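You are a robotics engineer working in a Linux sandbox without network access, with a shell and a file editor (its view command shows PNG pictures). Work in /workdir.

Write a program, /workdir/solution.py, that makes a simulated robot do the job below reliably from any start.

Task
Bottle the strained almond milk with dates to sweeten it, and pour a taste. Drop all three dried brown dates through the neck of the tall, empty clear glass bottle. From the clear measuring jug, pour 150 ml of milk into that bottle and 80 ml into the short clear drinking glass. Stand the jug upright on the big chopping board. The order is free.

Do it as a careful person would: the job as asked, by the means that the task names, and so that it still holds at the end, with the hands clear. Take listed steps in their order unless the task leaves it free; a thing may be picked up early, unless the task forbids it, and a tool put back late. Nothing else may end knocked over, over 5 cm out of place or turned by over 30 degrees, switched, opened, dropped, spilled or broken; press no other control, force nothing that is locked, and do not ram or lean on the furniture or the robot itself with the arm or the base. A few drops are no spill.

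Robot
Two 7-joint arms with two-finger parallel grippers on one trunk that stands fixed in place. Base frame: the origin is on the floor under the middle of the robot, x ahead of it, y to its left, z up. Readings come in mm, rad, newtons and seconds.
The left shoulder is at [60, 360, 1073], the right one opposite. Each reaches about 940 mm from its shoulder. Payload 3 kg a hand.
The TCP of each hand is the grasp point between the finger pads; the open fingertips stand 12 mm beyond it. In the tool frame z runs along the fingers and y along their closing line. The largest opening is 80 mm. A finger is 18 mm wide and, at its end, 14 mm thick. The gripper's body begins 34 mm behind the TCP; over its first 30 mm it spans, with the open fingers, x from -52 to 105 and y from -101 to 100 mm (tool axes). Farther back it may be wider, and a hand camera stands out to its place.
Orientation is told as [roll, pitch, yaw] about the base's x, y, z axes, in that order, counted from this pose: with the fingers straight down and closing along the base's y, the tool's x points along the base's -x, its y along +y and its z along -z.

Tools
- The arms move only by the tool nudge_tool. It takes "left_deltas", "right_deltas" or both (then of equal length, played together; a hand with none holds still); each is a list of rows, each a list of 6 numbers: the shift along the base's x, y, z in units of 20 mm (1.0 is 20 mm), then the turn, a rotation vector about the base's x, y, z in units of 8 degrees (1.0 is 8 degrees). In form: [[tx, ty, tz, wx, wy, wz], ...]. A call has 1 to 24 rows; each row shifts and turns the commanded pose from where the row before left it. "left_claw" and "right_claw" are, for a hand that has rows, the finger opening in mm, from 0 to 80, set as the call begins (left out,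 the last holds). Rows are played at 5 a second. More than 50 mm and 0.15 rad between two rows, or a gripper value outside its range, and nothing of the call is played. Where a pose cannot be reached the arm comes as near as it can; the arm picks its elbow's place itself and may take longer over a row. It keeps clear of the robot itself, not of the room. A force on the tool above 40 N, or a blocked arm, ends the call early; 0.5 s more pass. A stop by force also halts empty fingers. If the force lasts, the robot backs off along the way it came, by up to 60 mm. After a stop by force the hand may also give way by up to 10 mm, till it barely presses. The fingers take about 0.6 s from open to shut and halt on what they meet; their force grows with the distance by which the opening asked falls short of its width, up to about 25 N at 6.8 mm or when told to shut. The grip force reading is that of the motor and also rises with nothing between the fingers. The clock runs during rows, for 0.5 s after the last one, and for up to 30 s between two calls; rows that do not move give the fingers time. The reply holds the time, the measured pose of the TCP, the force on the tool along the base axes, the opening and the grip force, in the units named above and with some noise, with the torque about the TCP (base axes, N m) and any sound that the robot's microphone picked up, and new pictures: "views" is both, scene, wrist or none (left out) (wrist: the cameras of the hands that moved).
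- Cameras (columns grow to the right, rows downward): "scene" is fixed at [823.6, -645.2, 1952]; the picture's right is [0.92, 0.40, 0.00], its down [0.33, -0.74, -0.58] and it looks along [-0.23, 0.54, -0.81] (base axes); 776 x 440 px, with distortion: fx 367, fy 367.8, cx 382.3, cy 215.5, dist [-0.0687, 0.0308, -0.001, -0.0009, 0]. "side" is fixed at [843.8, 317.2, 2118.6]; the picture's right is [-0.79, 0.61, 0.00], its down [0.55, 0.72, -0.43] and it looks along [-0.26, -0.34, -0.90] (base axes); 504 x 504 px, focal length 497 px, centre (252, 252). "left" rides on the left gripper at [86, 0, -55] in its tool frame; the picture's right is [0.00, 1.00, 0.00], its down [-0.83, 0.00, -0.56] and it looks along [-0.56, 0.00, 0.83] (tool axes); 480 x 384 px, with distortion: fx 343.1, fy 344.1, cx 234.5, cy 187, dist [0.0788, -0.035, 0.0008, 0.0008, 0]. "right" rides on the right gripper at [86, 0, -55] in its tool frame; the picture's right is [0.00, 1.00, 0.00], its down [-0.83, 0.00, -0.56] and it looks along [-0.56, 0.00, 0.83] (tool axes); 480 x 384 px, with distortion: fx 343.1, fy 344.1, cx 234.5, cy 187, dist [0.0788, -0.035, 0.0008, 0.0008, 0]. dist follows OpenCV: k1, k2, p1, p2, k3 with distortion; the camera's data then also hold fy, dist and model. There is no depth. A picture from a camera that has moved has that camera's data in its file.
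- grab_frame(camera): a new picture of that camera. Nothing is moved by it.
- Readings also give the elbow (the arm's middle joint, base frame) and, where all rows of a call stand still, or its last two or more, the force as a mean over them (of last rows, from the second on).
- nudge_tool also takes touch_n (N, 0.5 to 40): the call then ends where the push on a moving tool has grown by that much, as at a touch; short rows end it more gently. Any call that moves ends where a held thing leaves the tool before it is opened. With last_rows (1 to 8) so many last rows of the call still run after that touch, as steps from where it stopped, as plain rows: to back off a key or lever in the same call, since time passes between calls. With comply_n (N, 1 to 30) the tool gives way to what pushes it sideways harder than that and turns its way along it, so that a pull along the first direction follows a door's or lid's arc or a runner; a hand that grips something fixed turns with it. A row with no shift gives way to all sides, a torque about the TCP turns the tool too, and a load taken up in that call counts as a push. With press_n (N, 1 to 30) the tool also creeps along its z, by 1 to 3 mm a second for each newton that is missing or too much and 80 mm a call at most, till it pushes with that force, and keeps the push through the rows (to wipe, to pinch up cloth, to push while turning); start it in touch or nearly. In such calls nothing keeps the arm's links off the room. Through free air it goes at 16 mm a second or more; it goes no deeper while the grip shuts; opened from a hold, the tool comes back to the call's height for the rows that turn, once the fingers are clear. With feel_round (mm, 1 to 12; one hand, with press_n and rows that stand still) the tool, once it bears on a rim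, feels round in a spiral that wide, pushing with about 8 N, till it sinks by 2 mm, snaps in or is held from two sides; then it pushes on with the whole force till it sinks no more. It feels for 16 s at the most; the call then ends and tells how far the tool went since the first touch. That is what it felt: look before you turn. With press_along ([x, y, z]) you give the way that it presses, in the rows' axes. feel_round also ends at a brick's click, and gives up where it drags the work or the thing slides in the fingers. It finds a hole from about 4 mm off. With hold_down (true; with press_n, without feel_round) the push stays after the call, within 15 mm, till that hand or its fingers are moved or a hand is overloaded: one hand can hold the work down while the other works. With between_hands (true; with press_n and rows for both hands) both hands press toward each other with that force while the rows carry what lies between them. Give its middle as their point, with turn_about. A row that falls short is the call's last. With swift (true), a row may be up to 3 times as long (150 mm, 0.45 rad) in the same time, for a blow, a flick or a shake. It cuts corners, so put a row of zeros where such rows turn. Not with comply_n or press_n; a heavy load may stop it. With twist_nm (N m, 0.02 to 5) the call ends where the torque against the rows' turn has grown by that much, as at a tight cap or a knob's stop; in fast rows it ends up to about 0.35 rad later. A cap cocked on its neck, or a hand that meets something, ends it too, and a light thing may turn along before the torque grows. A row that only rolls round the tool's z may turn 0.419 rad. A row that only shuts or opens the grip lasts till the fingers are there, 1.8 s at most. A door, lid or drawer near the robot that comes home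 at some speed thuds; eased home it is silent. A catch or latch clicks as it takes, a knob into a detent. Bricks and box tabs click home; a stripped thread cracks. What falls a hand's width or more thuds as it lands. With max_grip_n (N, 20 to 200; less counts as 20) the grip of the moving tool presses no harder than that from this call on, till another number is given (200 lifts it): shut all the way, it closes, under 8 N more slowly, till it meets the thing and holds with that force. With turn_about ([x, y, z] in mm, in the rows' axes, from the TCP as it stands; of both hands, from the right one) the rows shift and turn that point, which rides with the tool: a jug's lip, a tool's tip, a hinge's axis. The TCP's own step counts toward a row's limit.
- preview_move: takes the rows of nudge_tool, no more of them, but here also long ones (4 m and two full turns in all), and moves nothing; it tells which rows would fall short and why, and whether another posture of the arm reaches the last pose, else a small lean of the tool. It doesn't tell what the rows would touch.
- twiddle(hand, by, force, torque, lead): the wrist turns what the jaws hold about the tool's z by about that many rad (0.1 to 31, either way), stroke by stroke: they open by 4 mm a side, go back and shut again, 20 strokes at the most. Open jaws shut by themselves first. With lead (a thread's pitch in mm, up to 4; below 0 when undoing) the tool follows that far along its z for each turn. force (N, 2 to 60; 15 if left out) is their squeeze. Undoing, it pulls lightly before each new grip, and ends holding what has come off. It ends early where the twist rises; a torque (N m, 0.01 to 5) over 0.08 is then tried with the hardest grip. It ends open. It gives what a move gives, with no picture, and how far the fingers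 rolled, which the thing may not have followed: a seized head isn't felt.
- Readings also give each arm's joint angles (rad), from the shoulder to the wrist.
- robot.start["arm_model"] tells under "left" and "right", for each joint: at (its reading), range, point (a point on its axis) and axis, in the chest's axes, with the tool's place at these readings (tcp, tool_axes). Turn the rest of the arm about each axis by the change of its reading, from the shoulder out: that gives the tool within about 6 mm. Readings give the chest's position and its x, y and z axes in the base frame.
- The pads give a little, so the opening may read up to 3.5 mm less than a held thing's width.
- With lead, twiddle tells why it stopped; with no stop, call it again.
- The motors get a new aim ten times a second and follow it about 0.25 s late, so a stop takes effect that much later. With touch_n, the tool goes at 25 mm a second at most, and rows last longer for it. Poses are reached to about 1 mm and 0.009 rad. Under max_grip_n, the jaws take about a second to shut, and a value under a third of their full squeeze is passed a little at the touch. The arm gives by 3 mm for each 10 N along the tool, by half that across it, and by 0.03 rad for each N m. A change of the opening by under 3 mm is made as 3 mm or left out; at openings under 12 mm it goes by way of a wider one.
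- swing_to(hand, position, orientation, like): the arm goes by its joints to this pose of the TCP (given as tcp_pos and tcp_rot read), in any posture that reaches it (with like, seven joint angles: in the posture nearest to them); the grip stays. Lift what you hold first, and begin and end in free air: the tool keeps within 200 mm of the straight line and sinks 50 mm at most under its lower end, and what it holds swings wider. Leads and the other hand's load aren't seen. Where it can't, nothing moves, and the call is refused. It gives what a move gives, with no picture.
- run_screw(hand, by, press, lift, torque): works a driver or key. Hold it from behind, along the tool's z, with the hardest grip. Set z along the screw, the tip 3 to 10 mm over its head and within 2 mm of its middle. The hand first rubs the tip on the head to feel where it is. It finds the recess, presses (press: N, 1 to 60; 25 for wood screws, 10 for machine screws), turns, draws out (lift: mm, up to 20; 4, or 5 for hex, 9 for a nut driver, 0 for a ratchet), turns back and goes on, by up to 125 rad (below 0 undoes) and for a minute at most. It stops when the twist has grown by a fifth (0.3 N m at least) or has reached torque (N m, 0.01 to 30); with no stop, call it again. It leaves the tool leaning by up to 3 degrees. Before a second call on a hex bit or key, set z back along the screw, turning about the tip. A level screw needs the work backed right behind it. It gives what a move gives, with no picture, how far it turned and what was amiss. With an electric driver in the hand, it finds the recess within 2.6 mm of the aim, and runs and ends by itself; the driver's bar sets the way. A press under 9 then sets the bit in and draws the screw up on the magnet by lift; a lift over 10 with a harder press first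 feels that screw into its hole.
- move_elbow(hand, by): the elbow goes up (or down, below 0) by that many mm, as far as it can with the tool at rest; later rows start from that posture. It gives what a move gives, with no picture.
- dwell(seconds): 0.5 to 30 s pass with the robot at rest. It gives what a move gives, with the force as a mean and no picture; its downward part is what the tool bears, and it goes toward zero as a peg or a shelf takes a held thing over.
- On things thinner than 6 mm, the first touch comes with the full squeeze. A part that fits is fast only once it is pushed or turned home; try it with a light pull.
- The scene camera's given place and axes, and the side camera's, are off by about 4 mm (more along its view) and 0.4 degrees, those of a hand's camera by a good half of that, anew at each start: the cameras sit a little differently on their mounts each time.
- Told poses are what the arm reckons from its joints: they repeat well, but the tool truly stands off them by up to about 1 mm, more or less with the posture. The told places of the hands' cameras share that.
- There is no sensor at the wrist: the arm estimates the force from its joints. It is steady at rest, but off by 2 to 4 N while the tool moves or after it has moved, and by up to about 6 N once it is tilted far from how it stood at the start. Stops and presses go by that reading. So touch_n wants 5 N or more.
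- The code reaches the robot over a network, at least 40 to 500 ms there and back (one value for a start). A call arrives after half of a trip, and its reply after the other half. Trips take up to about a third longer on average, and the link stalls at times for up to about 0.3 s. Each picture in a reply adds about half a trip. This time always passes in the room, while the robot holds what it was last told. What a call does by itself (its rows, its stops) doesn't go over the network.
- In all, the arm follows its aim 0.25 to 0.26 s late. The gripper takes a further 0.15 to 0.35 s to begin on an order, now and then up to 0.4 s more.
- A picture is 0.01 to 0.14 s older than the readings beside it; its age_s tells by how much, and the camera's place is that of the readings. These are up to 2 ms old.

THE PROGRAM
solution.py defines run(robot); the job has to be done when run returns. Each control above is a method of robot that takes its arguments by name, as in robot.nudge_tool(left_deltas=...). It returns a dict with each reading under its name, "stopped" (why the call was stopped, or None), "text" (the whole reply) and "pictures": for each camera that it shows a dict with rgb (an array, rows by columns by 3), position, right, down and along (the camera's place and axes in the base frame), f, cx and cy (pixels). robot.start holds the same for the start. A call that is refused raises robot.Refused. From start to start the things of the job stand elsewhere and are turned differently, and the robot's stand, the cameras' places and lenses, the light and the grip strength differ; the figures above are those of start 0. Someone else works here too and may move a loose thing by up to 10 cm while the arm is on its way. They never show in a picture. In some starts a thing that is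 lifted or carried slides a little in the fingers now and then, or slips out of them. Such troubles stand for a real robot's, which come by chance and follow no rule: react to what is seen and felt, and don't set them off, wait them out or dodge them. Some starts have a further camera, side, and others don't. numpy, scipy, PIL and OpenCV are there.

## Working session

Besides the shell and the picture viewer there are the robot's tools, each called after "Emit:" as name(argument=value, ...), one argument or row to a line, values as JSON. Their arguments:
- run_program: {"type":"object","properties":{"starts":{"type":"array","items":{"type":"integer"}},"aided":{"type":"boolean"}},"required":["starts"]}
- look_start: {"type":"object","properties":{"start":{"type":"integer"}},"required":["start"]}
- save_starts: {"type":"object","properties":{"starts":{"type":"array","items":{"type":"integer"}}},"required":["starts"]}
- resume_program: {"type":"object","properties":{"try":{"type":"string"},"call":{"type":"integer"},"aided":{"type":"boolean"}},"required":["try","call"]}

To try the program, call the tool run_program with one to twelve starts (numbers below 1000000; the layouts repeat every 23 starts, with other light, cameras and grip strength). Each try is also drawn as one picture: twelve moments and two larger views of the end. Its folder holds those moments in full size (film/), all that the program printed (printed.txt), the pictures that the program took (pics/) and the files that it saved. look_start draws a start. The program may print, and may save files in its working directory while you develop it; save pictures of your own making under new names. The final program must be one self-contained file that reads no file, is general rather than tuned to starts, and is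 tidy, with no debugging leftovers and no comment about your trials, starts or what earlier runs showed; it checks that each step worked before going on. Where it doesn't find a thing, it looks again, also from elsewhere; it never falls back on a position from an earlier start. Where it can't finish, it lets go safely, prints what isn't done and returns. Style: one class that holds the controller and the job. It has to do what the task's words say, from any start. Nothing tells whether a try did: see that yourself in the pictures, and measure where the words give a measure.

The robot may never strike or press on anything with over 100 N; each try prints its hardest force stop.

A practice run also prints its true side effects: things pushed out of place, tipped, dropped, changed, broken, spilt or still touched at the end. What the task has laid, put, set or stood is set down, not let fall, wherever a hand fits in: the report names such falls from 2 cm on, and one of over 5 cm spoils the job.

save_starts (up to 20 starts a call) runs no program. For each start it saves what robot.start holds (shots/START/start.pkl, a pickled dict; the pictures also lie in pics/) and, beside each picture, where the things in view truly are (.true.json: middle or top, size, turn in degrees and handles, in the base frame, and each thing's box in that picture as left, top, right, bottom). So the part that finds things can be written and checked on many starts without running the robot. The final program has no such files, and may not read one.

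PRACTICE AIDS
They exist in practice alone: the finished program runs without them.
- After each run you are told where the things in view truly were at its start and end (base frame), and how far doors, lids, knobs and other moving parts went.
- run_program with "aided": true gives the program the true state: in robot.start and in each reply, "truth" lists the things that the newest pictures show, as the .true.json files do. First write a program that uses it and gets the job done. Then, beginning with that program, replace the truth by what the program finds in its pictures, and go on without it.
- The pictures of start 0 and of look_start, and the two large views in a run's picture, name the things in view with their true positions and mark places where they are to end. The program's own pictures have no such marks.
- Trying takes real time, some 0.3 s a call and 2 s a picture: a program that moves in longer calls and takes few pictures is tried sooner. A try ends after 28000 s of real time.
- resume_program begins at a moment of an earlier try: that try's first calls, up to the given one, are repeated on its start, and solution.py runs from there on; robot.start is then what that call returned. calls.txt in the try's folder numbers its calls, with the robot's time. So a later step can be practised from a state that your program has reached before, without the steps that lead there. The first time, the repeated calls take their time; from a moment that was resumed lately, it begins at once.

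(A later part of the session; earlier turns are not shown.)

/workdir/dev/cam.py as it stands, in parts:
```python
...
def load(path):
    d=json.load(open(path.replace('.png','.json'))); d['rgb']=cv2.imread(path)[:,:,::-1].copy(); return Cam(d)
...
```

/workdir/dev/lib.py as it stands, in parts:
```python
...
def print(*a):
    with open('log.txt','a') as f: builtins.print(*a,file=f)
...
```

Emit:
run_program(
  starts=[28,38,35,37,40,25,30,42,27,29,43,32],
  aided=true,
)

```text
start 28: the program ran to its end; ended at 198 s after 108 calls; force stops 0; side effects: measuring jug is still touched; picture: runs/015_start28/film.png
truly, at the start (base frame, mm): dried date middle [552.0, -21.0, 928.0], turned -86.0 degrees; glass bottle middle [679.0, -239.0, 1038.0], turned -86.0 degrees; dried date middle [461.0, -28.0, 927.0], turned -85.0 degrees; dried date middle [503.0, -152.0, 928.0], turned -85.0 degrees; measuring jug middle [701.0, 254.0, 972.0], turned -21.0 degrees; drinking glass middle [382.0, 275.0, 955.0], turned -114.0 degrees; big chopping board middle [550.0, -103.0, 910.0], turned -85.0 degrees
truly, at the end (base frame, mm): dried date middle [650.0, -237.0, 938.0], turned 109.0 degrees; glass bottle middle [679.0, -239.0, 1038.0], turned -86.0 degrees; dried date middle [702.0, -233.0, 938.0], turned 73.0 degrees; dried date middle [666.0, -232.0, 939.0], turned -78.0 degrees; measuring jug middle [441.0, 380.0, 1262.0], turned 180.0 degrees; drinking glass middle [382.0, 275.0, 955.0], turned -114.0 degrees; big chopping board middle [550.0, -103.0, 910.0], turned -85.0 degrees; cream bowl middle [580.0, 455.0, 932.0], turned 90.0 degrees; funnel middle [405.0, 418.0, 962.0], turned 90.0 degrees; date dish middle [775.0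, 505.0, 914.0], turned 90.0 degrees; cinnamon stick middle [370.0, 28.0, 925.0], turned -149.0 degrees; nut milk bag middle [1002.0, 67.0, 924.0]; cinnamon stick middle [355.0, 44.0, 925.0], turned -156.0 degrees; almond jar lid middle [380.0, 690.0, 1034.0], turned 90.0 degrees; copper measuring scoop middle [330.0, -39.0, 931.0], turned -124.0 degrees
truly, parts that move: hanging ring turns from -80 (shut) to 80 (open) degrees: -0 at the start, -0 to -0 on the way, -0 at the end

start 38: the program ran to its end; ended at 227 s after 139 calls; force stops 0; side effects: measuring jug is still touched; picture: runs/015_start38/film.png
truly, at the start (base frame, mm): dried date middle [750.0, -149.0, 928.0], turned 90.0 degrees; glass bottle middle [639.0, 78.0, 1038.0], turned 90.0 degrees; dried date middle [842.0, -148.0, 927.0], turned 91.0 degrees; dried date middle [809.0, -21.0, 928.0], turned 90.0 degrees; measuring jug middle [872.0, 264.0, 972.0], turned -23.0 degrees; drinking glass middle [670.0, 233.0, 955.0], turned 77.0 degrees; big chopping board middle [758.0, -67.0, 910.0], turned 90.0 degrees
truly, at the end (base frame, mm): dried date middle [648.0, 102.0, 935.0], turned 170.0 degrees; glass bottle middle [639.0, 78.0, 1038.0], turned 90.0 degrees; dried date middle [652.0, 81.0, 938.0], turned -32.0 degrees; dried date middle [634.0, 63.0, 938.0], turned -76.0 degrees; measuring jug middle [434.0, 380.0, 1257.0], turned 180.0 degrees; drinking glass middle [670.0, 233.0, 955.0], turned 77.0 degrees; big chopping board middle [758.0, -67.0, 910.0], turned 90.0 degrees; bottle lid middle [576.0, 123.0, 926.0], turned 90.0 degrees; funnel middle [605.0, 418.0, 962.0], turned 90.0 degrees
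truly, parts that move: hanging ring turns from -80 (shut) to 80 (open) degrees: -0 at the start, -0 to -0 on the way, -0 at the end

start 35: the program ran to its end; ended at 146 s after 111 calls; force stops 0; side effects: measuring jug is still touched; picture: runs/015_start35/film.png
truly, at the start (base frame, mm): dried date middle [700.0, -199.0, 928.0], turned 90.0 degrees; glass bottle middle [589.0, 28.0, 1038.0], turned 90.0 degrees; dried date middle [792.0, -198.0, 927.0], turned 91.0 degrees; dried date middle [759.0, -71.0, 928.0], turned 90.0 degrees; measuring jug middle [912.0, 225.0, 972.0], turned 78.0 degrees; drinking glass middle [602.0, 170.0, 955.0], turned -90.0 degrees; big chopping board middle [708.0, -117.0, 910.0], turned 90.0 degrees
truly, at the end (base frame, mm): dried date middle [614.0, 36.0, 938.0], turned 113.0 degrees; glass bottle middle [589.0, 28.0, 1038.0], turned 90.0 degrees; dried date middle [558.0, 29.0, 941.0], turned 87.0 degrees; dried date middle [586.0, 34.0, 938.0], turned -145.0 degrees; measuring jug middle [435.0, 380.0, 1259.0], turned 180.0 degrees; drinking glass middle [602.0, 170.0, 955.0], turned -90.0 degrees; big chopping board middle [708.0, -117.0, 910.0], turned 90.0 degrees; bottle lid middle [526.0, 73.0, 926.0], turned 90.0 degrees; funnel middle [555.0, 368.0, 962.0], turned 90.0 degrees; almond jar lid middle [530.0, 640.0, 1034.0], turned 90.0 degrees
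truly, parts that move: hanging ring turns from -80 (shut) to 80 (open) degrees: -0 at the start, -0 to -0 on the way, -0 at the end

start 37: the program ran to its end; ended at 201 s after 116 calls; force stops 0; side effects: measuring jug is still touched; picture: runs/015_start37/film.png
truly, at the start (base frame, mm): dried date middle [726.0, -198.0, 928.0], turned 92.0 degrees; glass bottle middle [606.0, 24.0, 1038.0], turned 92.0 degrees; dried date middle [817.0, -194.0, 927.0], turned 93.0 degrees; dried date middle [779.0, -68.0, 928.0], turned 93.0 degrees; measuring jug middle [819.0, 215.0, 972.0], turned -6.0 degrees; drinking glass middle [667.0, 182.0, 955.0], turned 94.0 degrees; big chopping board middle [730.0, -116.0, 910.0], turned 93.0 degrees
truly, at the end (base frame, mm): dried date middle [606.0, 18.0, 938.0], turned -7.0 degrees; glass bottle middle [606.0, 24.0, 1038.0], turned 92.0 degrees; dried date middle [627.0, 42.0, 938.0], turned 136.0 degrees; dried date middle [606.0, 37.0, 940.0], turned -33.0 degrees; measuring jug middle [435.0, 380.0, 1258.0], turned 180.0 degrees; drinking glass middle [667.0, 182.0, 955.0], turned 94.0 degrees; big chopping board middle [730.0, -116.0, 910.0], turned 93.0 degrees; bottle lid middle [541.0, 67.0, 926.0], turned 92.0 degrees; funnel middle [555.0, 368.0, 962.0], turned 90.0 degrees; cream bowl middle [730.0, 405.0, 932.0], turned 90.0 degrees; almond jar lid middle [530.0, 640.0, 1034.0], turned 90.0 degrees
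truly, parts that move: hanging ring turns from -80 (shut) to 80 (open) degrees: -0 at the start, -0 to -0 on the way, -0 at the end; kitchen scale tare button slides from 0 (shut) to 2 (open) mm: -0 at the start, -0 to -0 on the way, -0 at the end

start 40: the program ran to its end; ended at 197 s after 136 calls; force stops 0; side effects: measuring jug is still touched; picture: runs/015_start40/film.png
truly, at the start (base frame, mm): dried date middle [701.0, -248.0, 928.0], turned 90.0 degrees; glass bottle middle [589.0, -22.0, 1038.0], turned 90.0 degrees; dried date middle [792.0, -248.0, 927.0], turned 91.0 degrees; dried date middle [759.0, -121.0, 928.0], turned 90.0 degrees; measuring jug middle [870.0, 165.0, 972.0], turned -99.0 degrees; drinking glass middle [530.0, 146.0, 955.0], turned 70.0 degrees; big chopping board middle [708.0, -167.0, 910.0], turned 90.0 degrees
truly, at the end (base frame, mm): dried date middle [601.0, -5.0, 935.0], turned 175.0 degrees; glass bottle middle [589.0, -22.0, 1038.0], turned 90.0 degrees; dried date middle [568.0, -9.0, 937.0], turned 62.0 degrees; dried date middle [588.0, -33.0, 938.0], turned -74.0 degrees; measuring jug middle [436.0, 381.0, 1259.0], turned -180.0 degrees; drinking glass middle [530.0, 146.0, 955.0], turned 70.0 degrees; big chopping board middle [708.0, -167.0, 910.0], turned 90.0 degrees; cream bowl middle [730.0, 355.0, 932.0], turned 90.0 degrees; funnel middle [555.0, 318.0, 962.0], turned 90.0 degrees; bottle lid middle [526.0, 24.0, 926.0], turned 90.0 degrees; almond jar lid middle [530.0, 590.0, 1034.0], turned 90.0 degrees; date dish middle [925.0, 405.0, 914.0], turned 90.0 degrees; steel measuring cup middle [883.0, -163.0, 943.0], turned -121.0 degrees; kitchen scale middle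 [780.0, 560.0, 909.0], turned 90.0 degrees; almond jar middle [530.0, 590.0, 969.0], turned 90.0 degrees
truly, parts that move: hanging ring turns from -80 (shut) to 80 (open) degrees: -0 at the start, -0 to -0 on the way, -0 at the end

start 25: the program ran to its end; ended at 246 s after 153 calls; force stops 0; side effects: date broken; date broken; measuring jug is still touched; picture: runs/015_start25/film.png
truly, at the start (base frame, mm): dried date middle [696.0, -285.0, 928.0], turned 88.0 degrees; glass bottle middle [592.0, -55.0, 1038.0], turned 88.0 degrees; dried date middle [787.0, -288.0, 927.0], turned 89.0 degrees; dried date middle [759.0, -160.0, 928.0], turned 89.0 degrees; measuring jug middle [721.0, 190.0, 972.0], turned 90.0 degrees; drinking glass middle [586.0, 187.0, 955.0], turned 110.0 degrees; big chopping board middle [706.0, -204.0, 910.0], turned 89.0 degrees
truly, at the end (base frame, mm): dried date middle [576.0, -56.0, 935.0], turned 52.0 degrees; glass bottle middle [592.0, -55.0, 1038.0], turned 88.0 degrees; dried date middle [787.0, -287.0, 927.0], turned 76.0 degrees; dried date middle [759.0, -160.0, 928.0], turned 89.0 degrees; measuring jug middle [436.0, 380.0, 1259.0], turned -180.0 degrees; drinking glass middle [586.0, 187.0, 955.0], turned 110.0 degrees; big chopping board middle [706.0, -204.0, 910.0], turned 89.0 degrees; funnel middle [555.0, 318.0, 962.0], turned 90.0 degrees; cream bowl middle [730.0, 355.0, 932.0], turned 90.0 degrees; bottle lid middle [530.0, -7.0, 926.0], turned 88.0 degrees; almond jar lid middle [530.0, 590.0, 1034.0], turned 90.0 degrees; date dish middle [925.0, 405.0, 914.0], turned 90.0 degrees; almond jar middle [530.0, 590.0, 969.0], turned 90.0 degrees; kitchen scale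 middle [780.0, 560.0, 909.0], turned 90.0 degrees
truly, parts that move: hanging ring turns from -80 (shut) to 80 (open) degrees: -0 at the start, -0 to -0 on the way, -0 at the end

start 30: the program ran to its end; ended at 162 s after 107 calls; force stops 0; side effects: date broken; measuring jug is still touched; picture: runs/015_start30/film.png
truly, at the start (base frame, mm): dried date middle [743.0, -234.0, 928.0], turned 104.0 degrees; glass bottle middle [578.0, -42.0, 1038.0], turned 104.0 degrees; dried date middle [831.0, -211.0, 927.0], turned 105.0 degrees; dried date middle [768.0, -96.0, 928.0], turned 105.0 degrees; measuring jug middle [771.0, 240.0, 972.0], turned 90.0 degrees; drinking glass middle [545.0, 230.0, 955.0], turned -161.0 degrees; big chopping board middle [730.0, -153.0, 910.0], turned 105.0 degrees
truly, at the end (base frame, mm): dried date middle [590.0, -68.0, 938.0], turned 18.0 degrees; glass bottle middle [578.0, -42.0, 1038.0], turned 105.0 degrees; dried date middle [551.0, -46.0, 937.0], turned -78.0 degrees; dried date middle [576.0, -42.0, 938.0], turned -135.0 degrees; measuring jug middle [434.0, 380.0, 1258.0], turned 180.0 degrees; drinking glass middle [545.0, 230.0, 955.0], turned -161.0 degrees; big chopping board middle [730.0, -153.0, 910.0], turned 105.0 degrees; bottle lid middle [506.0, -14.0, 926.0], turned 104.0 degrees; funnel middle [605.0, 368.0, 962.0], turned 90.0 degrees; cream bowl middle [780.0, 405.0, 932.0], turned 90.0 degrees
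truly, parts that move: hanging ring turns from -80 (shut) to 80 (open) degrees: -0 at the start, -0 to -0 on the way, -0 at the end; second peninsula chest drawer slides from 0 (shut) to 475 (open) mm: 0 at the start, 0 to 0 on the way, 0 at the end; kitchen scale tare button slides from 0 (shut) to 2 (open) mm: -0 at the start, -0 to -0 on the way, -0 at the end

start 42: the program ran to its end; ended at 197 s after 156 calls; force stops 0; side effects: date broken; measuring jug is still touched; picture: runs/015_start42/film.png
truly, at the start (base frame, mm): dried date middle [639.0, -250.0, 928.0], turned 94.0 degrees; glass bottle middle [510.0, -32.0, 1038.0], turned 94.0 degrees; dried date middle [730.0, -243.0, 927.0], turned 95.0 degrees; dried date middle [687.0, -118.0, 928.0], turned 95.0 degrees; measuring jug middle [671.0, 190.0, 972.0], turned 90.0 degrees; drinking glass middle [525.0, 153.0, 955.0], turned -47.0 degrees; big chopping board middle [640.0, -168.0, 910.0], turned 95.0 degrees
truly, at the end (base frame, mm): dried date middle [507.0, -11.0, 938.0], turned -20.0 degrees; glass bottle middle [510.0, -32.0, 1038.0], turned 94.0 degrees; dried date middle [724.0, -240.0, 927.0], turned 82.0 degrees; dried date middle [687.0, -118.0, 928.0], turned 95.0 degrees; measuring jug middle [434.0, 380.0, 1258.0], turned 180.0 degrees; drinking glass middle [525.0, 153.0, 955.0], turned -47.0 degrees; big chopping board middle [640.0, -168.0, 910.0], turned 95.0 degrees; funnel middle [505.0, 318.0, 962.0], turned 90.0 degrees; cream bowl middle [680.0, 355.0, 932.0], turned 90.0 degrees; bottle lid middle [444.0, 8.0, 926.0], turned 94.0 degrees; almond jar lid middle [480.0, 590.0, 1034.0], turned 90.0 degrees; steel measuring cup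 middle [815.0, -151.0, 943.0], turned -117.0 degrees; date dish middle [875.0, 405.0, 914.0], turned 90.0 degrees; almond jar middle [480.0, 590.0, 969.0], turned 90.0 degrees
truly, parts that move: kitchen scale tare button slides from 0 (shut) to 2 (open) mm: -0 at the start, -0 to -0 on the way, -0 at the end; hanging ring turns from -80 (shut) to 80 (open) degrees: -0 at the start, -0 to -0 on the way, -0 at the end

start 27: the program ran to its end; ended at 189 s after 112 calls; force stops 0; side effects: measuring jug is still touched; picture: runs/015_start27/film.png
truly, at the start (base frame, mm): dried date middle [700.0, -249.0, 928.0], turned 90.0 degrees; glass bottle middle [589.0, -22.0, 1038.0], turned 90.0 degrees; dried date middle [792.0, -248.0, 927.0], turned 91.0 degrees; dried date middle [759.0, -121.0, 928.0], turned 90.0 degrees; measuring jug middle [761.0, 148.0, 972.0], turned -177.0 degrees; drinking glass middle [616.0, 141.0, 955.0], turned -5.0 degrees; big chopping board middle [708.0, -167.0, 910.0], turned 90.0 degrees
truly, at the end (base frame, mm): dried date middle [578.0, -43.0, 938.0], turned -10.0 degrees; glass bottle middle [589.0, -22.0, 1038.0], turned 90.0 degrees; dried date middle [595.0, 6.0, 937.0], turned -175.0 degrees; dried date middle [563.0, -9.0, 938.0], turned -125.0 degrees; measuring jug middle [436.0, 380.0, 1259.0], turned -180.0 degrees; drinking glass middle [616.0, 141.0, 955.0], turned -5.0 degrees; big chopping board middle [708.0, -167.0, 910.0], turned 90.0 degrees; bottle lid middle [526.0, 23.0, 926.0], turned 90.0 degrees; funnel middle [555.0, 318.0, 962.0], turned 90.0 degrees; cream bowl middle [730.0, 355.0, 932.0], turned 90.0 degrees; almond jar lid middle [530.0, 590.0, 1034.0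], turned 90.0 degrees; steel measuring cup middle [883.0, -164.0, 943.0], turned -121.0 degrees; date dish middle [925.0, 405.0, 914.0], turned 90.0 degrees; almond jar middle [530.0, 590.0, 969.0], turned 90.0 degrees
truly, parts that move: hanging ring turns from -80 (shut) to 80 (open) degrees: -0 at the start, -0 to -0 on the way, -0 at the end

start 29: the program ran to its end; ended at 174 s after 112 calls; force stops 0; side effects: measuring jug is still touched; picture: runs/015_start29/film.png
truly, at the start (base frame, mm): dried date middle [751.0, -198.0, 928.0], turned 90.0 degrees; glass bottle middle [639.0, 28.0, 1038.0], turned 90.0 degrees; dried date middle [842.0, -198.0, 927.0], turned 91.0 degrees; dried date middle [809.0, -71.0, 928.0], turned 90.0 degrees; measuring jug middle [873.0, 209.0, 972.0], turned 179.0 degrees; drinking glass middle [644.0, 222.0, 955.0], turned 123.0 degrees; big chopping board middle [758.0, -117.0, 910.0], turned 90.0 degrees
truly, at the end (base frame, mm): dried date middle [653.0, 2.0, 935.0], turned 15.0 degrees; glass bottle middle [639.0, 28.0, 1038.0], turned 90.0 degrees; dried date middle [616.0, 22.0, 938.0], turned -74.0 degrees; dried date middle [638.0, 22.0, 939.0], turned -111.0 degrees; measuring jug middle [437.0, 380.0, 1259.0], turned -180.0 degrees; drinking glass middle [644.0, 222.0, 955.0], turned 123.0 degrees; big chopping board middle [758.0, -117.0, 910.0], turned 90.0 degrees; bottle lid middle [576.0, 74.0, 926.0], turned 90.0 degrees; funnel middle [605.0, 368.0, 962.0], turned 90.0 degrees; almond jar lid middle [580.0, 640.0, 1034.0], turned 90.0 degrees
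truly, parts that move: hanging ring turns from -80 (shut) to 80 (open) degrees: -0 at the start, -0 to -0 on the way, -0 at the end

start 43: the program ran to its end; ended at 150 s after 113 calls; force stops 0; side effects: measuring jug is still touched; picture: runs/015_start43/film.png
truly, at the start (base frame, mm): dried date middle [750.0, -149.0, 928.0], turned 90.0 degrees; glass bottle middle [639.0, 78.0, 1038.0], turned 90.0 degrees; dried date middle [842.0, -148.0, 927.0], turned 91.0 degrees; dried date middle [809.0, -21.0, 928.0], turned 90.0 degrees; measuring jug middle [771.0, 290.0, 972.0], turned 90.0 degrees; drinking glass middle [626.0, 260.0, 955.0], turned -42.0 degrees; big chopping board middle [758.0, -67.0, 910.0], turned 90.0 degrees
truly, at the end (base frame, mm): dried date middle [644.0, 63.0, 938.0], turned 175.0 degrees; glass bottle middle [639.0, 78.0, 1038.0], turned 90.0 degrees; dried date middle [666.0, 90.0, 937.0], turned -68.0 degrees; dried date middle [627.0, 89.0, 938.0], turned 179.0 degrees; measuring jug middle [435.0, 379.0, 1260.0], turned 180.0 degrees; drinking glass middle [626.0, 260.0, 955.0], turned -42.0 degrees; big chopping board middle [758.0, -67.0, 910.0], turned 90.0 degrees; bottle lid middle [576.0, 123.0, 926.0], turned 90.0 degrees; funnel middle [605.0, 418.0, 962.0], turned 90.0 degrees; cream bowl middle [780.0, 455.0, 932.0], turned 90.0 degrees
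truly, parts that move: hanging ring turns from -80 (shut) to 80 (open) degrees: -0 at the start, -0 to -0 on the way, -0 at the end

start 32: the program ran to its end; ended at 274 s after 177 calls; force stops 0; side effects: measuring jug tipped; spilled 305 ml or g; glass was pushed out of place; measuring jug was dropped, not set down; something was spilt; picture: runs/015_start32/film.png
truly, at the start (base frame, mm): dried date middle [700.0, -149.0, 928.0], turned 90.0 degrees; glass bottle middle [589.0, 78.0, 1038.0], turned 90.0 degrees; dried date middle [792.0, -148.0, 927.0], turned 91.0 degrees; dried date middle [759.0, -21.0, 928.0], turned 90.0 degrees; measuring jug middle [860.0, 249.0, 972.0], turned 176.0 degrees; drinking glass middle [543.0, 274.0, 955.0], turned -148.0 degrees; big chopping board middle [708.0, -67.0, 910.0], turned 90.0 degrees
truly, at the end (base frame, mm): dried date middle [619.0, 90.0, 938.0], turned 103.0 degrees; glass bottle middle [589.0, 78.0, 1038.0], turned 90.0 degrees; dried date middle [607.0, 61.0, 938.0], turned -99.0 degrees; dried date middle [592.0, 103.0, 939.0], turned 11.0 degrees; measuring jug middle [662.0, 237.0, 948.0], turned 101.0 degrees; drinking glass middle [517.0, 279.0, 955.0], turned -101.0 degrees; big chopping board middle [708.0, -67.0, 910.0], turned 90.0 degrees; funnel middle [555.0, 418.0, 962.0], turned 90.0 degrees; cream bowl middle [730.0, 455.0, 932.0], turned 90.0 degrees; bottle lid middle [526.0, 123.0, 926.0], turned 90.0 degrees; steel measuring cup middle [883.0, -64.0, 943.0], turned -121.0 degrees; kitchen scale middle [780.0, 660.0, 909.0], turned 90.0 degrees; almond jar lid middle [530.0, 690.0, 1034.0], turned 90.0 degrees
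truly, parts that move: hanging ring turns from -80 (shut) to 80 (open) degrees: -0 at the start, -0.1 to -0 on the way, -0.1 at the end
```

```bash
cd /workdir/runs; tail -12 015_start35/log.txt | cut -c1-170; echo; head -34 015_start25/log.txt | cut -c1-150 | grep -v "dates \["; echo; grep -E "fingers right 1|STOP" 015_start30/log.txt | cut -c1-130;  echo; grep -E "fingers right 1|STOP" 015_start42/log.txt | head -8| cut -c1-130; echo; grep -A14 "take_jug" 015_start32/log.txt | head -24 | cut -c1-220; grep -h -c MOVED 015_*/log.txt | tr '\n' ' '
```

```text
[111 t=145.8] turn_jug ['right'] -> None 0.3s
[111 t=145.8] retire ['left'] -> None 0.0s
[111 t=145.8] turn_jug ['right'] -> None 0.3s
[111 t=145.8] retire ['left'] -> None 0.0s
[111 t=145.8] turn_jug ['right'] -> None 0.3s
[111 t=145.8] retire ['left'] -> None 0.0s
[111 t=145.8] turn_jug ['right'] -> None 0.2s
[111 t=145.8] retire ['left'] -> None 0.0s
[111 t=145.8] turn_jug ['right'] -> None 0.2s
[111 t=145.8] retire ['left'] -> None 0.0s
[111 t=145.8] turn_jug ['right'] -> None 0.2s
[111 t=145.8] take_jug [] -> False 14.5s

   [15 t=20.2] STOP nudge_tool stopped in row 6 (right hand): the held thing left the tool; the commanded pose is now the measured one
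   fingers right 16.5 16.0 0.1
   fingers right 13.5 13.9 3.2
[17 t=25.7] pick_date [] -> right 25.1s
[26 t=41.9] drop_date ['right'] -> True 32.3s
   [34 t=55.7] STOP nudge_tool stopped in row 3 (right hand): the held thing left the tool; the commanded pose is now the measured one
   fingers right 16.5 12.9 23.5
[36 t=61.6] pick_date [] -> None 26.2s
   fingers right 16.5 16.7 0.0
   [44 t=72.9] STOP nudge_tool stopped in row 4 (right hand): the held thing left the tool; the commanded pose is now the measured one
   fingers right 13.5 10.9 30.7
[45 t=75.3] pick_date [] -> None 19.1s
   fingers right 16.5 16.7 0.0
   fingers right 13.5 13.6 0.2
[55 t=93.5] pick_date [] -> None 22.8s
   fingers right 16.5 16.7 0.0
   fingers right 13.5 13.6 0.0
[65 t=111.8] pick_date [] -> None 20.1s
   fingers right 16.5 16.7 0.1
   fingers right 13.5 13.6 0.0
[75 t=129.8] pick_date [] -> None 21.6s
   fingers right 16.5 16.7 0.0
   fingers right 13.5 13.6 0.2
[85 t=147.8] pick_date [] -> None 22.6s
   fingers right 16.5 16.7 0.0
   fingers right 13.5 13.6 0.2
[95 t=165.9] pick_date [] -> None 22.7s
   fingers right 16.5 16.7 0.0
   fingers right 13.5 13.6 0.1
[105 t=184.1] pick_date [] -> None 22.1s
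   fingers right 16.5 16.7 0.0
   fingers right 13.5 13.6 0.1
[115 t=202.3] pick_date [] -> None 20.5s

   fingers right 16.5 18.1 6.6
   [33 t=53.8] STOP nudge_tool stopped in row 4 (right hand): the held thing left the tool; the commanded pose is now the measured
   fingers right 16.5 13.3 20.8
   fingers right 16.5 16.6 0.1
   fingers right 13.5 14.8 3.4
   fingers right 16.5 18.5 5.3

   fingers right 16.5 18.0 5.8
   [34 t=46.1] STOP nudge_tool stopped in row 3 (right hand): the held thing left the tool; the commanded pose is now the measured
   fingers right 16.5 13.2 19.6
   fingers right 16.5 16.6 0.2
   [44 t=60.1] STOP nudge_tool stopped in row 5 (right hand): the held thing left the tool; the commanded pose is now the measured
   fingers right 13.5 11.0 25.1
   fingers right 16.5 16.8 0.0
   fingers right 13.5 14.0 0.0

[69 t=101.9] take_jug [] -> True 19.7s
   preview says no [ 593.24   82.24 1170.   -135.     82.  ]
   preview says no [ 592.    83.2 1170.  -120.    82. ]
   preview says no [ 594.2   81.  1170.  -150.    82. ]
   preview says no [ 594.8    79.55 1170.   -165.     82.  ]
   preview says no [ 595.   78. 1170. -180.   82.]
   preview says no [ 590.55   83.8  1170.   -105.     82.  ]
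   preview says no [ 589.   84. 1170.  -90.   82.]
   preview says no [ 583.8   75.  1170.    30.    82. ]
[81 t=108.7] bring_jug ['bottle'] -> None 25.7s
[85 t=116.5] retire ['right'] -> None 3.9s
   [86 t=118.6] STOP nudge_tool stopped in row 8 (left hand): the held thing left the tool; the commanded pose is now the measured one
   not arrived left [-275.48  101.28   21.94] [ 0.27  0.5  -0.58] [ 0.12  0.21 -0.01  1.51  0.01  1.3  -0.09]
[86 t=118.6] bring_jug ['glass'] -> None 41.3s
   jug [668.24 221.31 876.  ] -79.0 86
--
[175 t=273.8] take_jug [] -> False 526.5s
1 1 1 0 0 1 0 0 0 2 1 0 
```

```bash
cd /workdir/runs; grep -B1 -A6 "'glass'\] -> -" 015_start35/log.txt | cut -c1-230; grep -h -B1 MOVED 015_*/log.txt | cut -c1-150; grep -h "STOP" 015_*/log.txt | cut -c1-110 | grep -v "right hand): the held"; grep -h "fingers left 0" 015_start32/log.txt | head -2; for d in 015_*; do echo -n "$d "; grep -h "true (" $d/log.txt | sed 's/.*), \(-*[0-9.]*\), \([0-9]*\)) believed.* \([0-9.]*\) *\]/\2~\3/' | tr '\n' ' '; grep -h "fingers left 0" $d/log.txt | awk '{printf "%s/%s ",$4,$5}'; echo; done; python3 - <<'E'
import pickle
S=pickle.load(open('/workdir/runs/015_start32/shots.pkl','rb'))
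for s in S[-12:]: 
    t=s['truth']['measuring jug'][0]; print(s['t'],s['tag'][:30],t['centre'],t['yaw'],t['tilt'],s['tcp']['left'][:3,3].round())
E
sed -n 62,88p 015_start32/calls.txt | tr '\n' ';'
```

```text
   jug [ 453.  380. 1187.] 0.0 15
MOVED jug 443.89413152237097
--
   jug [ 453.  380. 1187.] 0.0 16
MOVED jug 491.3154001912677
--
   jug [ 458.  380. 1190.] 0.0 11
MOVED jug 387.3828987196364
--
   jug [668.24 221.31 876.  ] -79.0 86
MOVED jug 414.39166808045474
--
   jug [764.63 185.38 900.  ] 42.0 0
MOVED jug 36.205140747401565
--
   jug [ 453.  381. 1187.] 0.0 15
MOVED jug 466.6406209153352
--
   jug [ 451.  380. 1186.] 0.0 17
MOVED jug 415.98677863605235
   [86 t=118.6] STOP nudge_tool stopped in row 8 (left hand): the held thing left the tool; the commanded pose
   [99 t=145.8] STOP nudge_tool stopped in row 2 (left hand): the force on the tool changed by as much as was 
   [107 t=159.9] STOP nudge_tool stopped in row 2 (left hand): the force on the tool changed by as much as was
   [115 t=173.1] STOP nudge_tool stopped in row 2 (left hand): the force on the tool changed by as much as was
   [123 t=186.5] STOP nudge_tool stopped in row 2 (left hand): the force on the tool changed by as much as was
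   [131 t=199.6] STOP nudge_tool stopped in row 2 (left hand): the force on the tool changed by as much as was
   [139 t=213.1] STOP nudge_tool stopped in row 2 (left hand): the force on the tool changed by as much as was
   [147 t=226.8] STOP nudge_tool stopped in row 2 (left hand): the force on the tool changed by as much as was
   [155 t=240.3] STOP nudge_tool stopped in row 2 (left hand): the force on the tool changed by as much as was
   [163 t=253.7] STOP nudge_tool stopped in row 2 (left hand): the force on the tool changed by as much as was
   [171 t=267.1] STOP nudge_tool stopped in row 2 (left hand): the force on the tool changed by as much as was
   [73 t=136.7] STOP nudge_tool stopped in row 1 (left hand): the force on the tool changed by as much as was 
   [81 t=125.3] STOP nudge_tool stopped in row 4 (left hand): the held thing left the tool; the commanded pose
   fingers left 0 21.8 26.2
015_start25 21.8/42.7 
015_start27 41~ 64~ 21.8/22.4 
015_start28 41~ 63~ 21.9/45.5 
015_start29 40~ 63~ 21.7/36.8 
015_start30 21.8/34.0 
015_start32 21.8/26.2 
015_start35 4.3/30.7 22.0/30.9 
015_start37 4.8/42.8 21.8/43.0 
015_start38 41~ 64~ 5.0/21.0 22.0/20.9 
015_start40 40~ 63~ 3.5/35.8 21.8/35.5 21.8/36.0 
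015_start42 21.8/34.5 
015_start43 21.9/34.2 
195.6 grasp_jug/g/turn_jug [664.0, 238.0, 948.0] 101.0 86 [ 676.  280. 1108.]
206.5 let_go/grasp_jug/g [665.0, 237.0, 948.0] 101.0 86 [ 675.  282. 1117.]
208.6 grasp_jug/g/turn_jug [665.0, 237.0, 948.0] 101.0 86 [ 694.  268. 1109.]
220.2 let_go/grasp_jug/g [664.0, 238.0, 948.0] 101.0 86 [ 694.  269. 1119.]
222.3 grasp_jug/g/turn_jug [664.0, 238.0, 948.0] 101.0 86 [ 701.  261. 1109.]
233.4 let_go/grasp_jug/g [664.0, 238.0, 948.0] 101.0 86 [ 700.  263. 1120.]
235.6 grasp_jug/g/turn_jug [664.0, 238.0, 948.0] 101.0 86 [ 687.  274. 1109.]
247.4 let_go/grasp_jug/g [663.0, 237.0, 948.0] 101.0 86 [ 688.  275. 1118.]
249.2 grasp_jug/g/turn_jug [663.0, 237.0, 948.0] 101.0 86 [ 683.  274. 1109.]
260.5 let_go/grasp_jug/g [663.0, 237.0, 948.0] 101.0 86 [ 684.  275. 1118.]
262.5 grasp_jug/g/turn_jug [663.0, 237.0, 948.0] 101.0 86 [ 683.  274. 1109.]
273.8 let_go/grasp_jug/g [662.0, 237.0, 948.0] 101.0 86 [ 683.  276. 1118.]
62 89.4 s grab_frame;63 91.7 s swing_to;64 91.8 s grab_frame;65 93.2 s nudge_tool;66 95.6 s nudge_tool;67 98.0 s nudge_tool;68 99.9 s nudge_tool;69 101.9 s nudge_tool;70 104.0 s swing_to;71 106.1 s swing_to;72 108.7 s nudge_tool;73 108.8 s grab_frame;74 110.1 s preview_move;75 110.2 s preview_move;76 110.3 s preview_move;77 110.4 s preview_move;78 110.5 s preview_move;79 110.7 s preview_move;80 110.8 s preview_move;81 110.9 s preview_move;82 112.8 s swing_to;83 112.9 s grab_frame;84 114.1 s preview_move;85 116.5 s swing_to;86 118.6 s nudge_tool;87 119.2 s preview_move;88 124.8 s nudge_tool;
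```

```bash
cd /workdir; ls; ls dev dev/src dev/hooks; wc -l dev/src/*.py dev/hooks/*.py
```

```text
dev
pics
runs
shots
solution.py
start0
dev:
build.py
cam.py
crop.py
fake.py
fakeall.sh
hooks
lib.py
m_left0.png
m_left1.png
m_scene0.png
m_scene1.png
m_scene2.png
m_scene3.png
mont.py
mont2.py
plan1.py
src
t1.py
t2.py
t3.py
t4.py
t5.py
tab.py
v.png
v2.png
view.py

dev/hooks:
exp_date.py
exp_date2.py
exp_job.py
log.py
stub.py

dev/src:
a1_head.py
a2_const.py
b_geom.py
e_motion.py
f_look.py
g_dates.py
h_jug.py
   36 dev/src/a1_head.py
   12 dev/src/a2_const.py
  138 dev/src/b_geom.py
  182 dev/src/e_motion.py
   75 dev/src/f_look.py
  101 dev/src/g_dates.py
  241 dev/src/h_jug.py
   38 dev/hooks/exp_date.py
   21 dev/hooks/exp_date2.py
   26 dev/hooks/exp_job.py
   29 dev/hooks/log.py
   72 dev/hooks/stub.py
  971 total
```

```bash
cd /workdir/dev; cat src/a1_head.py src/a2_const.py src/b_geom.py
```

```text
"""Bottles almond milk with dates, pours a taste and stands the jug on the chopping board.

Lengths are in mm, angles in degrees (joints in rad), volumes in ml. Poses are 4 x 4 matrices in
the base frame, and most helpers take whole stacks of them.
"""
from types import SimpleNamespace

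import cv2
import numpy as np
from scipy import ndimage, optimize
from scipy.spatial.transform import Rotation

HANDS = ("left", "right")
OTHER = {"left": "right", "right": "left"}

# Heights of the workplace. Small utensils stay under LOW, everything but the bottle under HIGH.
TABLE, BOARD, LOW, HIGH = 900.0, 920.0, 968.0, 1075.0

# The jug's frame stands on the middle of its base, with x toward the spout.
SPOUT = np.array([70.0, 0.0, 142.0])
HANDLE = np.array([-69.5, 0.0, 131.0])

# Height that each standing thing rests on, and upright cylinders (radius, height) that enclose it.
FLOOR = {"bottle": BOARD, "glass": TABLE, "jug": TABLE, "funnel": TABLE}
HULL = {
    "bottle": [(45, 190), (35, 210), (25, 236)],
    "glass": [(36, 109)],
    "jug": [(68, 145)],
    "funnel": [(68, 72), (42, 100), (24, 128)],
}

# Balls (x, y, z, radius) in the tool's frame that enclose the hand, its camera and the wrist.
HAND_BALLS = np.array(
    [(0, y, z, 24) for y in (-80, -40, 0, 40, 80) for z in (-57, -92)]
    + [(-38, 0, -70, 22), (89, 0, -60, 21), (52, 0, -88, 18), (0, 0, -140, 62), (0, 0, -210, 62)], float)
FINGER_BALLS = np.array([(0, y, -8, 18) for y in (-42, 0, 42)], float)

DATES = 3
DATE_MIDDLE = 8.0
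AMOUNTS = {"bottle": 150.0, "glass": 80.0}
PINCH = np.array([57.2, 0.0, 128.0])
WALL_SLOPE = 4.6
CARRY = 1185.0
FIRST_TILT = 42.0
OVER = 14.0
SHORT = {"bottle": 6.0, "glass": 10.0}
WATCH = {"bottle": (150, (16, 24), (370, 410, 460)), "glass": (90, (23, 30), (340, 390, 450))}
MAP_ORIGIN, MAP_STEP, MAP_SHAPE = np.array([240.0, -600.0]), 2.0, (450, 600)


# ---------------------------------------------------------------------------------- geometry

def pose(xyz=(0, 0, 0), yaw=0.0, pitch=0.0, roll=0.0):
    """A shift, then turns about z, the new y and the new x."""
    xyz = np.asarray(xyz, float)
    shape = np.broadcast_shapes(xyz.shape[:-1], np.shape(yaw), np.shape(pitch), np.shape(roll))
    angles = np.stack([np.broadcast_to(a, shape) for a in (yaw, pitch, roll)], -1).reshape(-1, 3)
    result = np.zeros(shape + (4, 4))
    result[..., :3, :3] = Rotation.from_euler("ZYX", angles, degrees=True).as_matrix().reshape(shape + (3, 3))
    result[..., :3, 3] = xyz
    result[..., 3, 3] = 1
    return result


DOWN = np.diag([-1.0, 1, -1, 1])
CAMERA = pose((86, 0, -55), pitch=-34.26)


def tool(xyz, heading, dip, roll=0.0):
    """Fingers pointing along a heading, dip degrees under the level, with the camera below or behind."""
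    return pose(xyz, heading, 0, roll) @ pose(pitch=np.asarray(dip) - 90.0) @ DOWN


def viewpoint(target, heading, dip, distance):
    """The tool pose at which the hand's camera faces a target."""
    back = np.multiply.outer(distance, [0, 0, -1.0])
    return tool(target, heading, dip) @ pose(back) @ np.linalg.inv(CAMERA)


def place(frame, points):
    """Points (n, 3) of a frame, or of a stack of frames, in the outer frame."""
    return points @ np.swapaxes(frame[..., :3, :3], -1, -2) + frame[..., None, :3, 3]


def shifted(frame, shift):
    """The same orientation, moved along the base axes."""
    return pose(shift) @ frame


def along(heading, length=1.0, z=0.0):
    """A vector with the given level length and height."""
    angle = np.radians(heading)
    return np.stack(np.broadcast_arrays(length * np.cos(angle), length * np.sin(angle), z), -1).astype(float)


def bearing(vector):
    return np.degrees(np.arctan2(vector[..., 1], vector[..., 0]))


def wrap(angle):
    return (angle + 180.0) % 360.0 - 180.0


def grid(*axes):
    """Every combination of the values, as one flat array for each argument."""
    return [a.ravel() for a in np.meshgrid(*[np.asarray(a, float) for a in axes], indexing="ij")]


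def difference(start, end):
    """The shift and the rotation vector (rad) that lead from one pose to another."""
    turn = end[..., :3, :3] @ np.swapaxes(start[..., :3, :3], -1, -2)
    vector = Rotation.from_matrix(turn.reshape(-1, 3, 3)).as_rotvec().reshape(turn.shape[:-1])
    return end[..., :3, 3] - start[..., :3, 3], vector


def angles_of(frame):
    """Roll, pitch and yaw (rad) of a pose."""
    yaw = np.arctan2(frame[1, 0], frame[0, 0])
    rest = pose(yaw=-np.degrees(yaw)) @ frame
    return np.array([np.arctan2(-rest[1, 2], rest[1, 1]), np.arctan2(-rest[2, 0], rest[0, 0]), yaw])


def between(keys, count):
    """Straight steps through key values (..., key, value), count of them from each key to the next."""
    share = (np.arange(1, count + 1) / count)[:, None]
    steps = keys[..., :-1, None, :] + share * np.diff(keys, axis=-2)[..., None, :]
    return np.concatenate([keys[..., :1, :], steps.reshape(keys.shape[:-2] + (-1, keys.shape[-1]))], -2)


def jug_poses(keys):
    """Jug poses from rows of: the spout's x, y and z, the heading and the tilt."""
    return pose(keys[..., :3], keys[..., 3], keys[..., 4]) @ pose(-SPOUT)


JUG_SKIN = np.vstack([along(np.arange(0, 360, 30), 48 + z / 12, z) for z in (0, 48, 96, 144)]
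                     + [SPOUT, (-101, 0, 30), (-101, 0, 85)])


def arm_of(start, hand):
    """The joints of one arm as screw axes in the base frame."""
    model, chest = start["arm_model"][hand], np.array(start["chest position"])
    axes = np.array(model["axis"]) / np.linalg.norm(model["axis"], axis=1, keepdims=True)
    tcp = pose(chest + model["tcp"])
    tcp[:3, :3] = Rotation.from_matrix(np.transpose(model["tool_axes"])).as_matrix()
    low, high = np.transpose(model["range"])
    return SimpleNamespace(at=np.array(model["at"]), low=low, high=high, points=chest + model["point"], axes=axes,
                           cross=np.cross(np.eye(3), axes[:, None]), tcp=tcp, shoulder=chest + model["point"][1])


def forward(arm, joints):
    """The tool's pose, and a point on and the direction of each joint's axis."""
    shape = joints.shape[:-1]
    turn, shift = np.broadcast_to(np.eye(3), shape + (3, 3)), np.zeros(shape + (3,))
    points, axes = [], []
    for i, cross in enumerate(arm.cross):
        points.append(turn @ arm.points[i] + shift)
        axes.append(turn @ arm.axes[i])
        angle = (joints[..., i] - arm.at[i])[..., None, None]
        turn = turn @ (np.eye(3) + np.sin(angle) * cross + (1 - np.cos(angle)) * (cross @ cross))
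        shift = points[-1] - turn @ arm.points[i]
    frame = pose(shift)
    frame[..., :3, :3] = turn
    return frame @ arm.tcp, np.stack(points, -2), np.stack(axes, -2)


def inverse(arm, target, joints, rounds):
    """Damped least squares from the given joints; also tells which targets were reached."""
    for _ in range(rounds):
        frame, points, axes = forward(arm, joints)
        shift, turn = difference(frame, target)
        error = np.concatenate([shift / 300, turn], -1)
        jacobian = np.concatenate([np.cross(axes, frame[:, None, :3, 3] - points) / 300, axes], -1)
        normal = np.swapaxes(jacobian, 1, 2) @ jacobian + 0.002 * np.eye(6)
        step = (jacobian @ np.linalg.solve(normal, error[..., None]))[..., 0]
        step /= np.maximum(1, np.abs(step).max(1, keepdims=True) / 0.6)
        joints = np.clip(joints + step, arm.low + 0.06, arm.high - 0.06)
    return joints, np.linalg.norm(error, axis=1) < 0.008


def arm_balls(arm, joints, carried):
    """Centres and radii of balls that enclose the arm (the first seven) and the hand's balls."""
    frame, points, _ = forward(arm, joints)
    shoulder, upper, elbow, wrist = (points[..., i, :] for i in (1, 2, 3, 4))
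    links = [0.4 * shoulder + 0.6 * upper, upper] + [elbow + s * (wrist - elbow) for s in (0, 0.25, 0.5, 0.75, 1)]
    centres = np.concatenate([np.stack(links, -2), place(frame, carried[:, :3])], -2)
    return centres, np.r_[65, 70, 75, 65, 65, 80, 80, carried[:, 3]]
```

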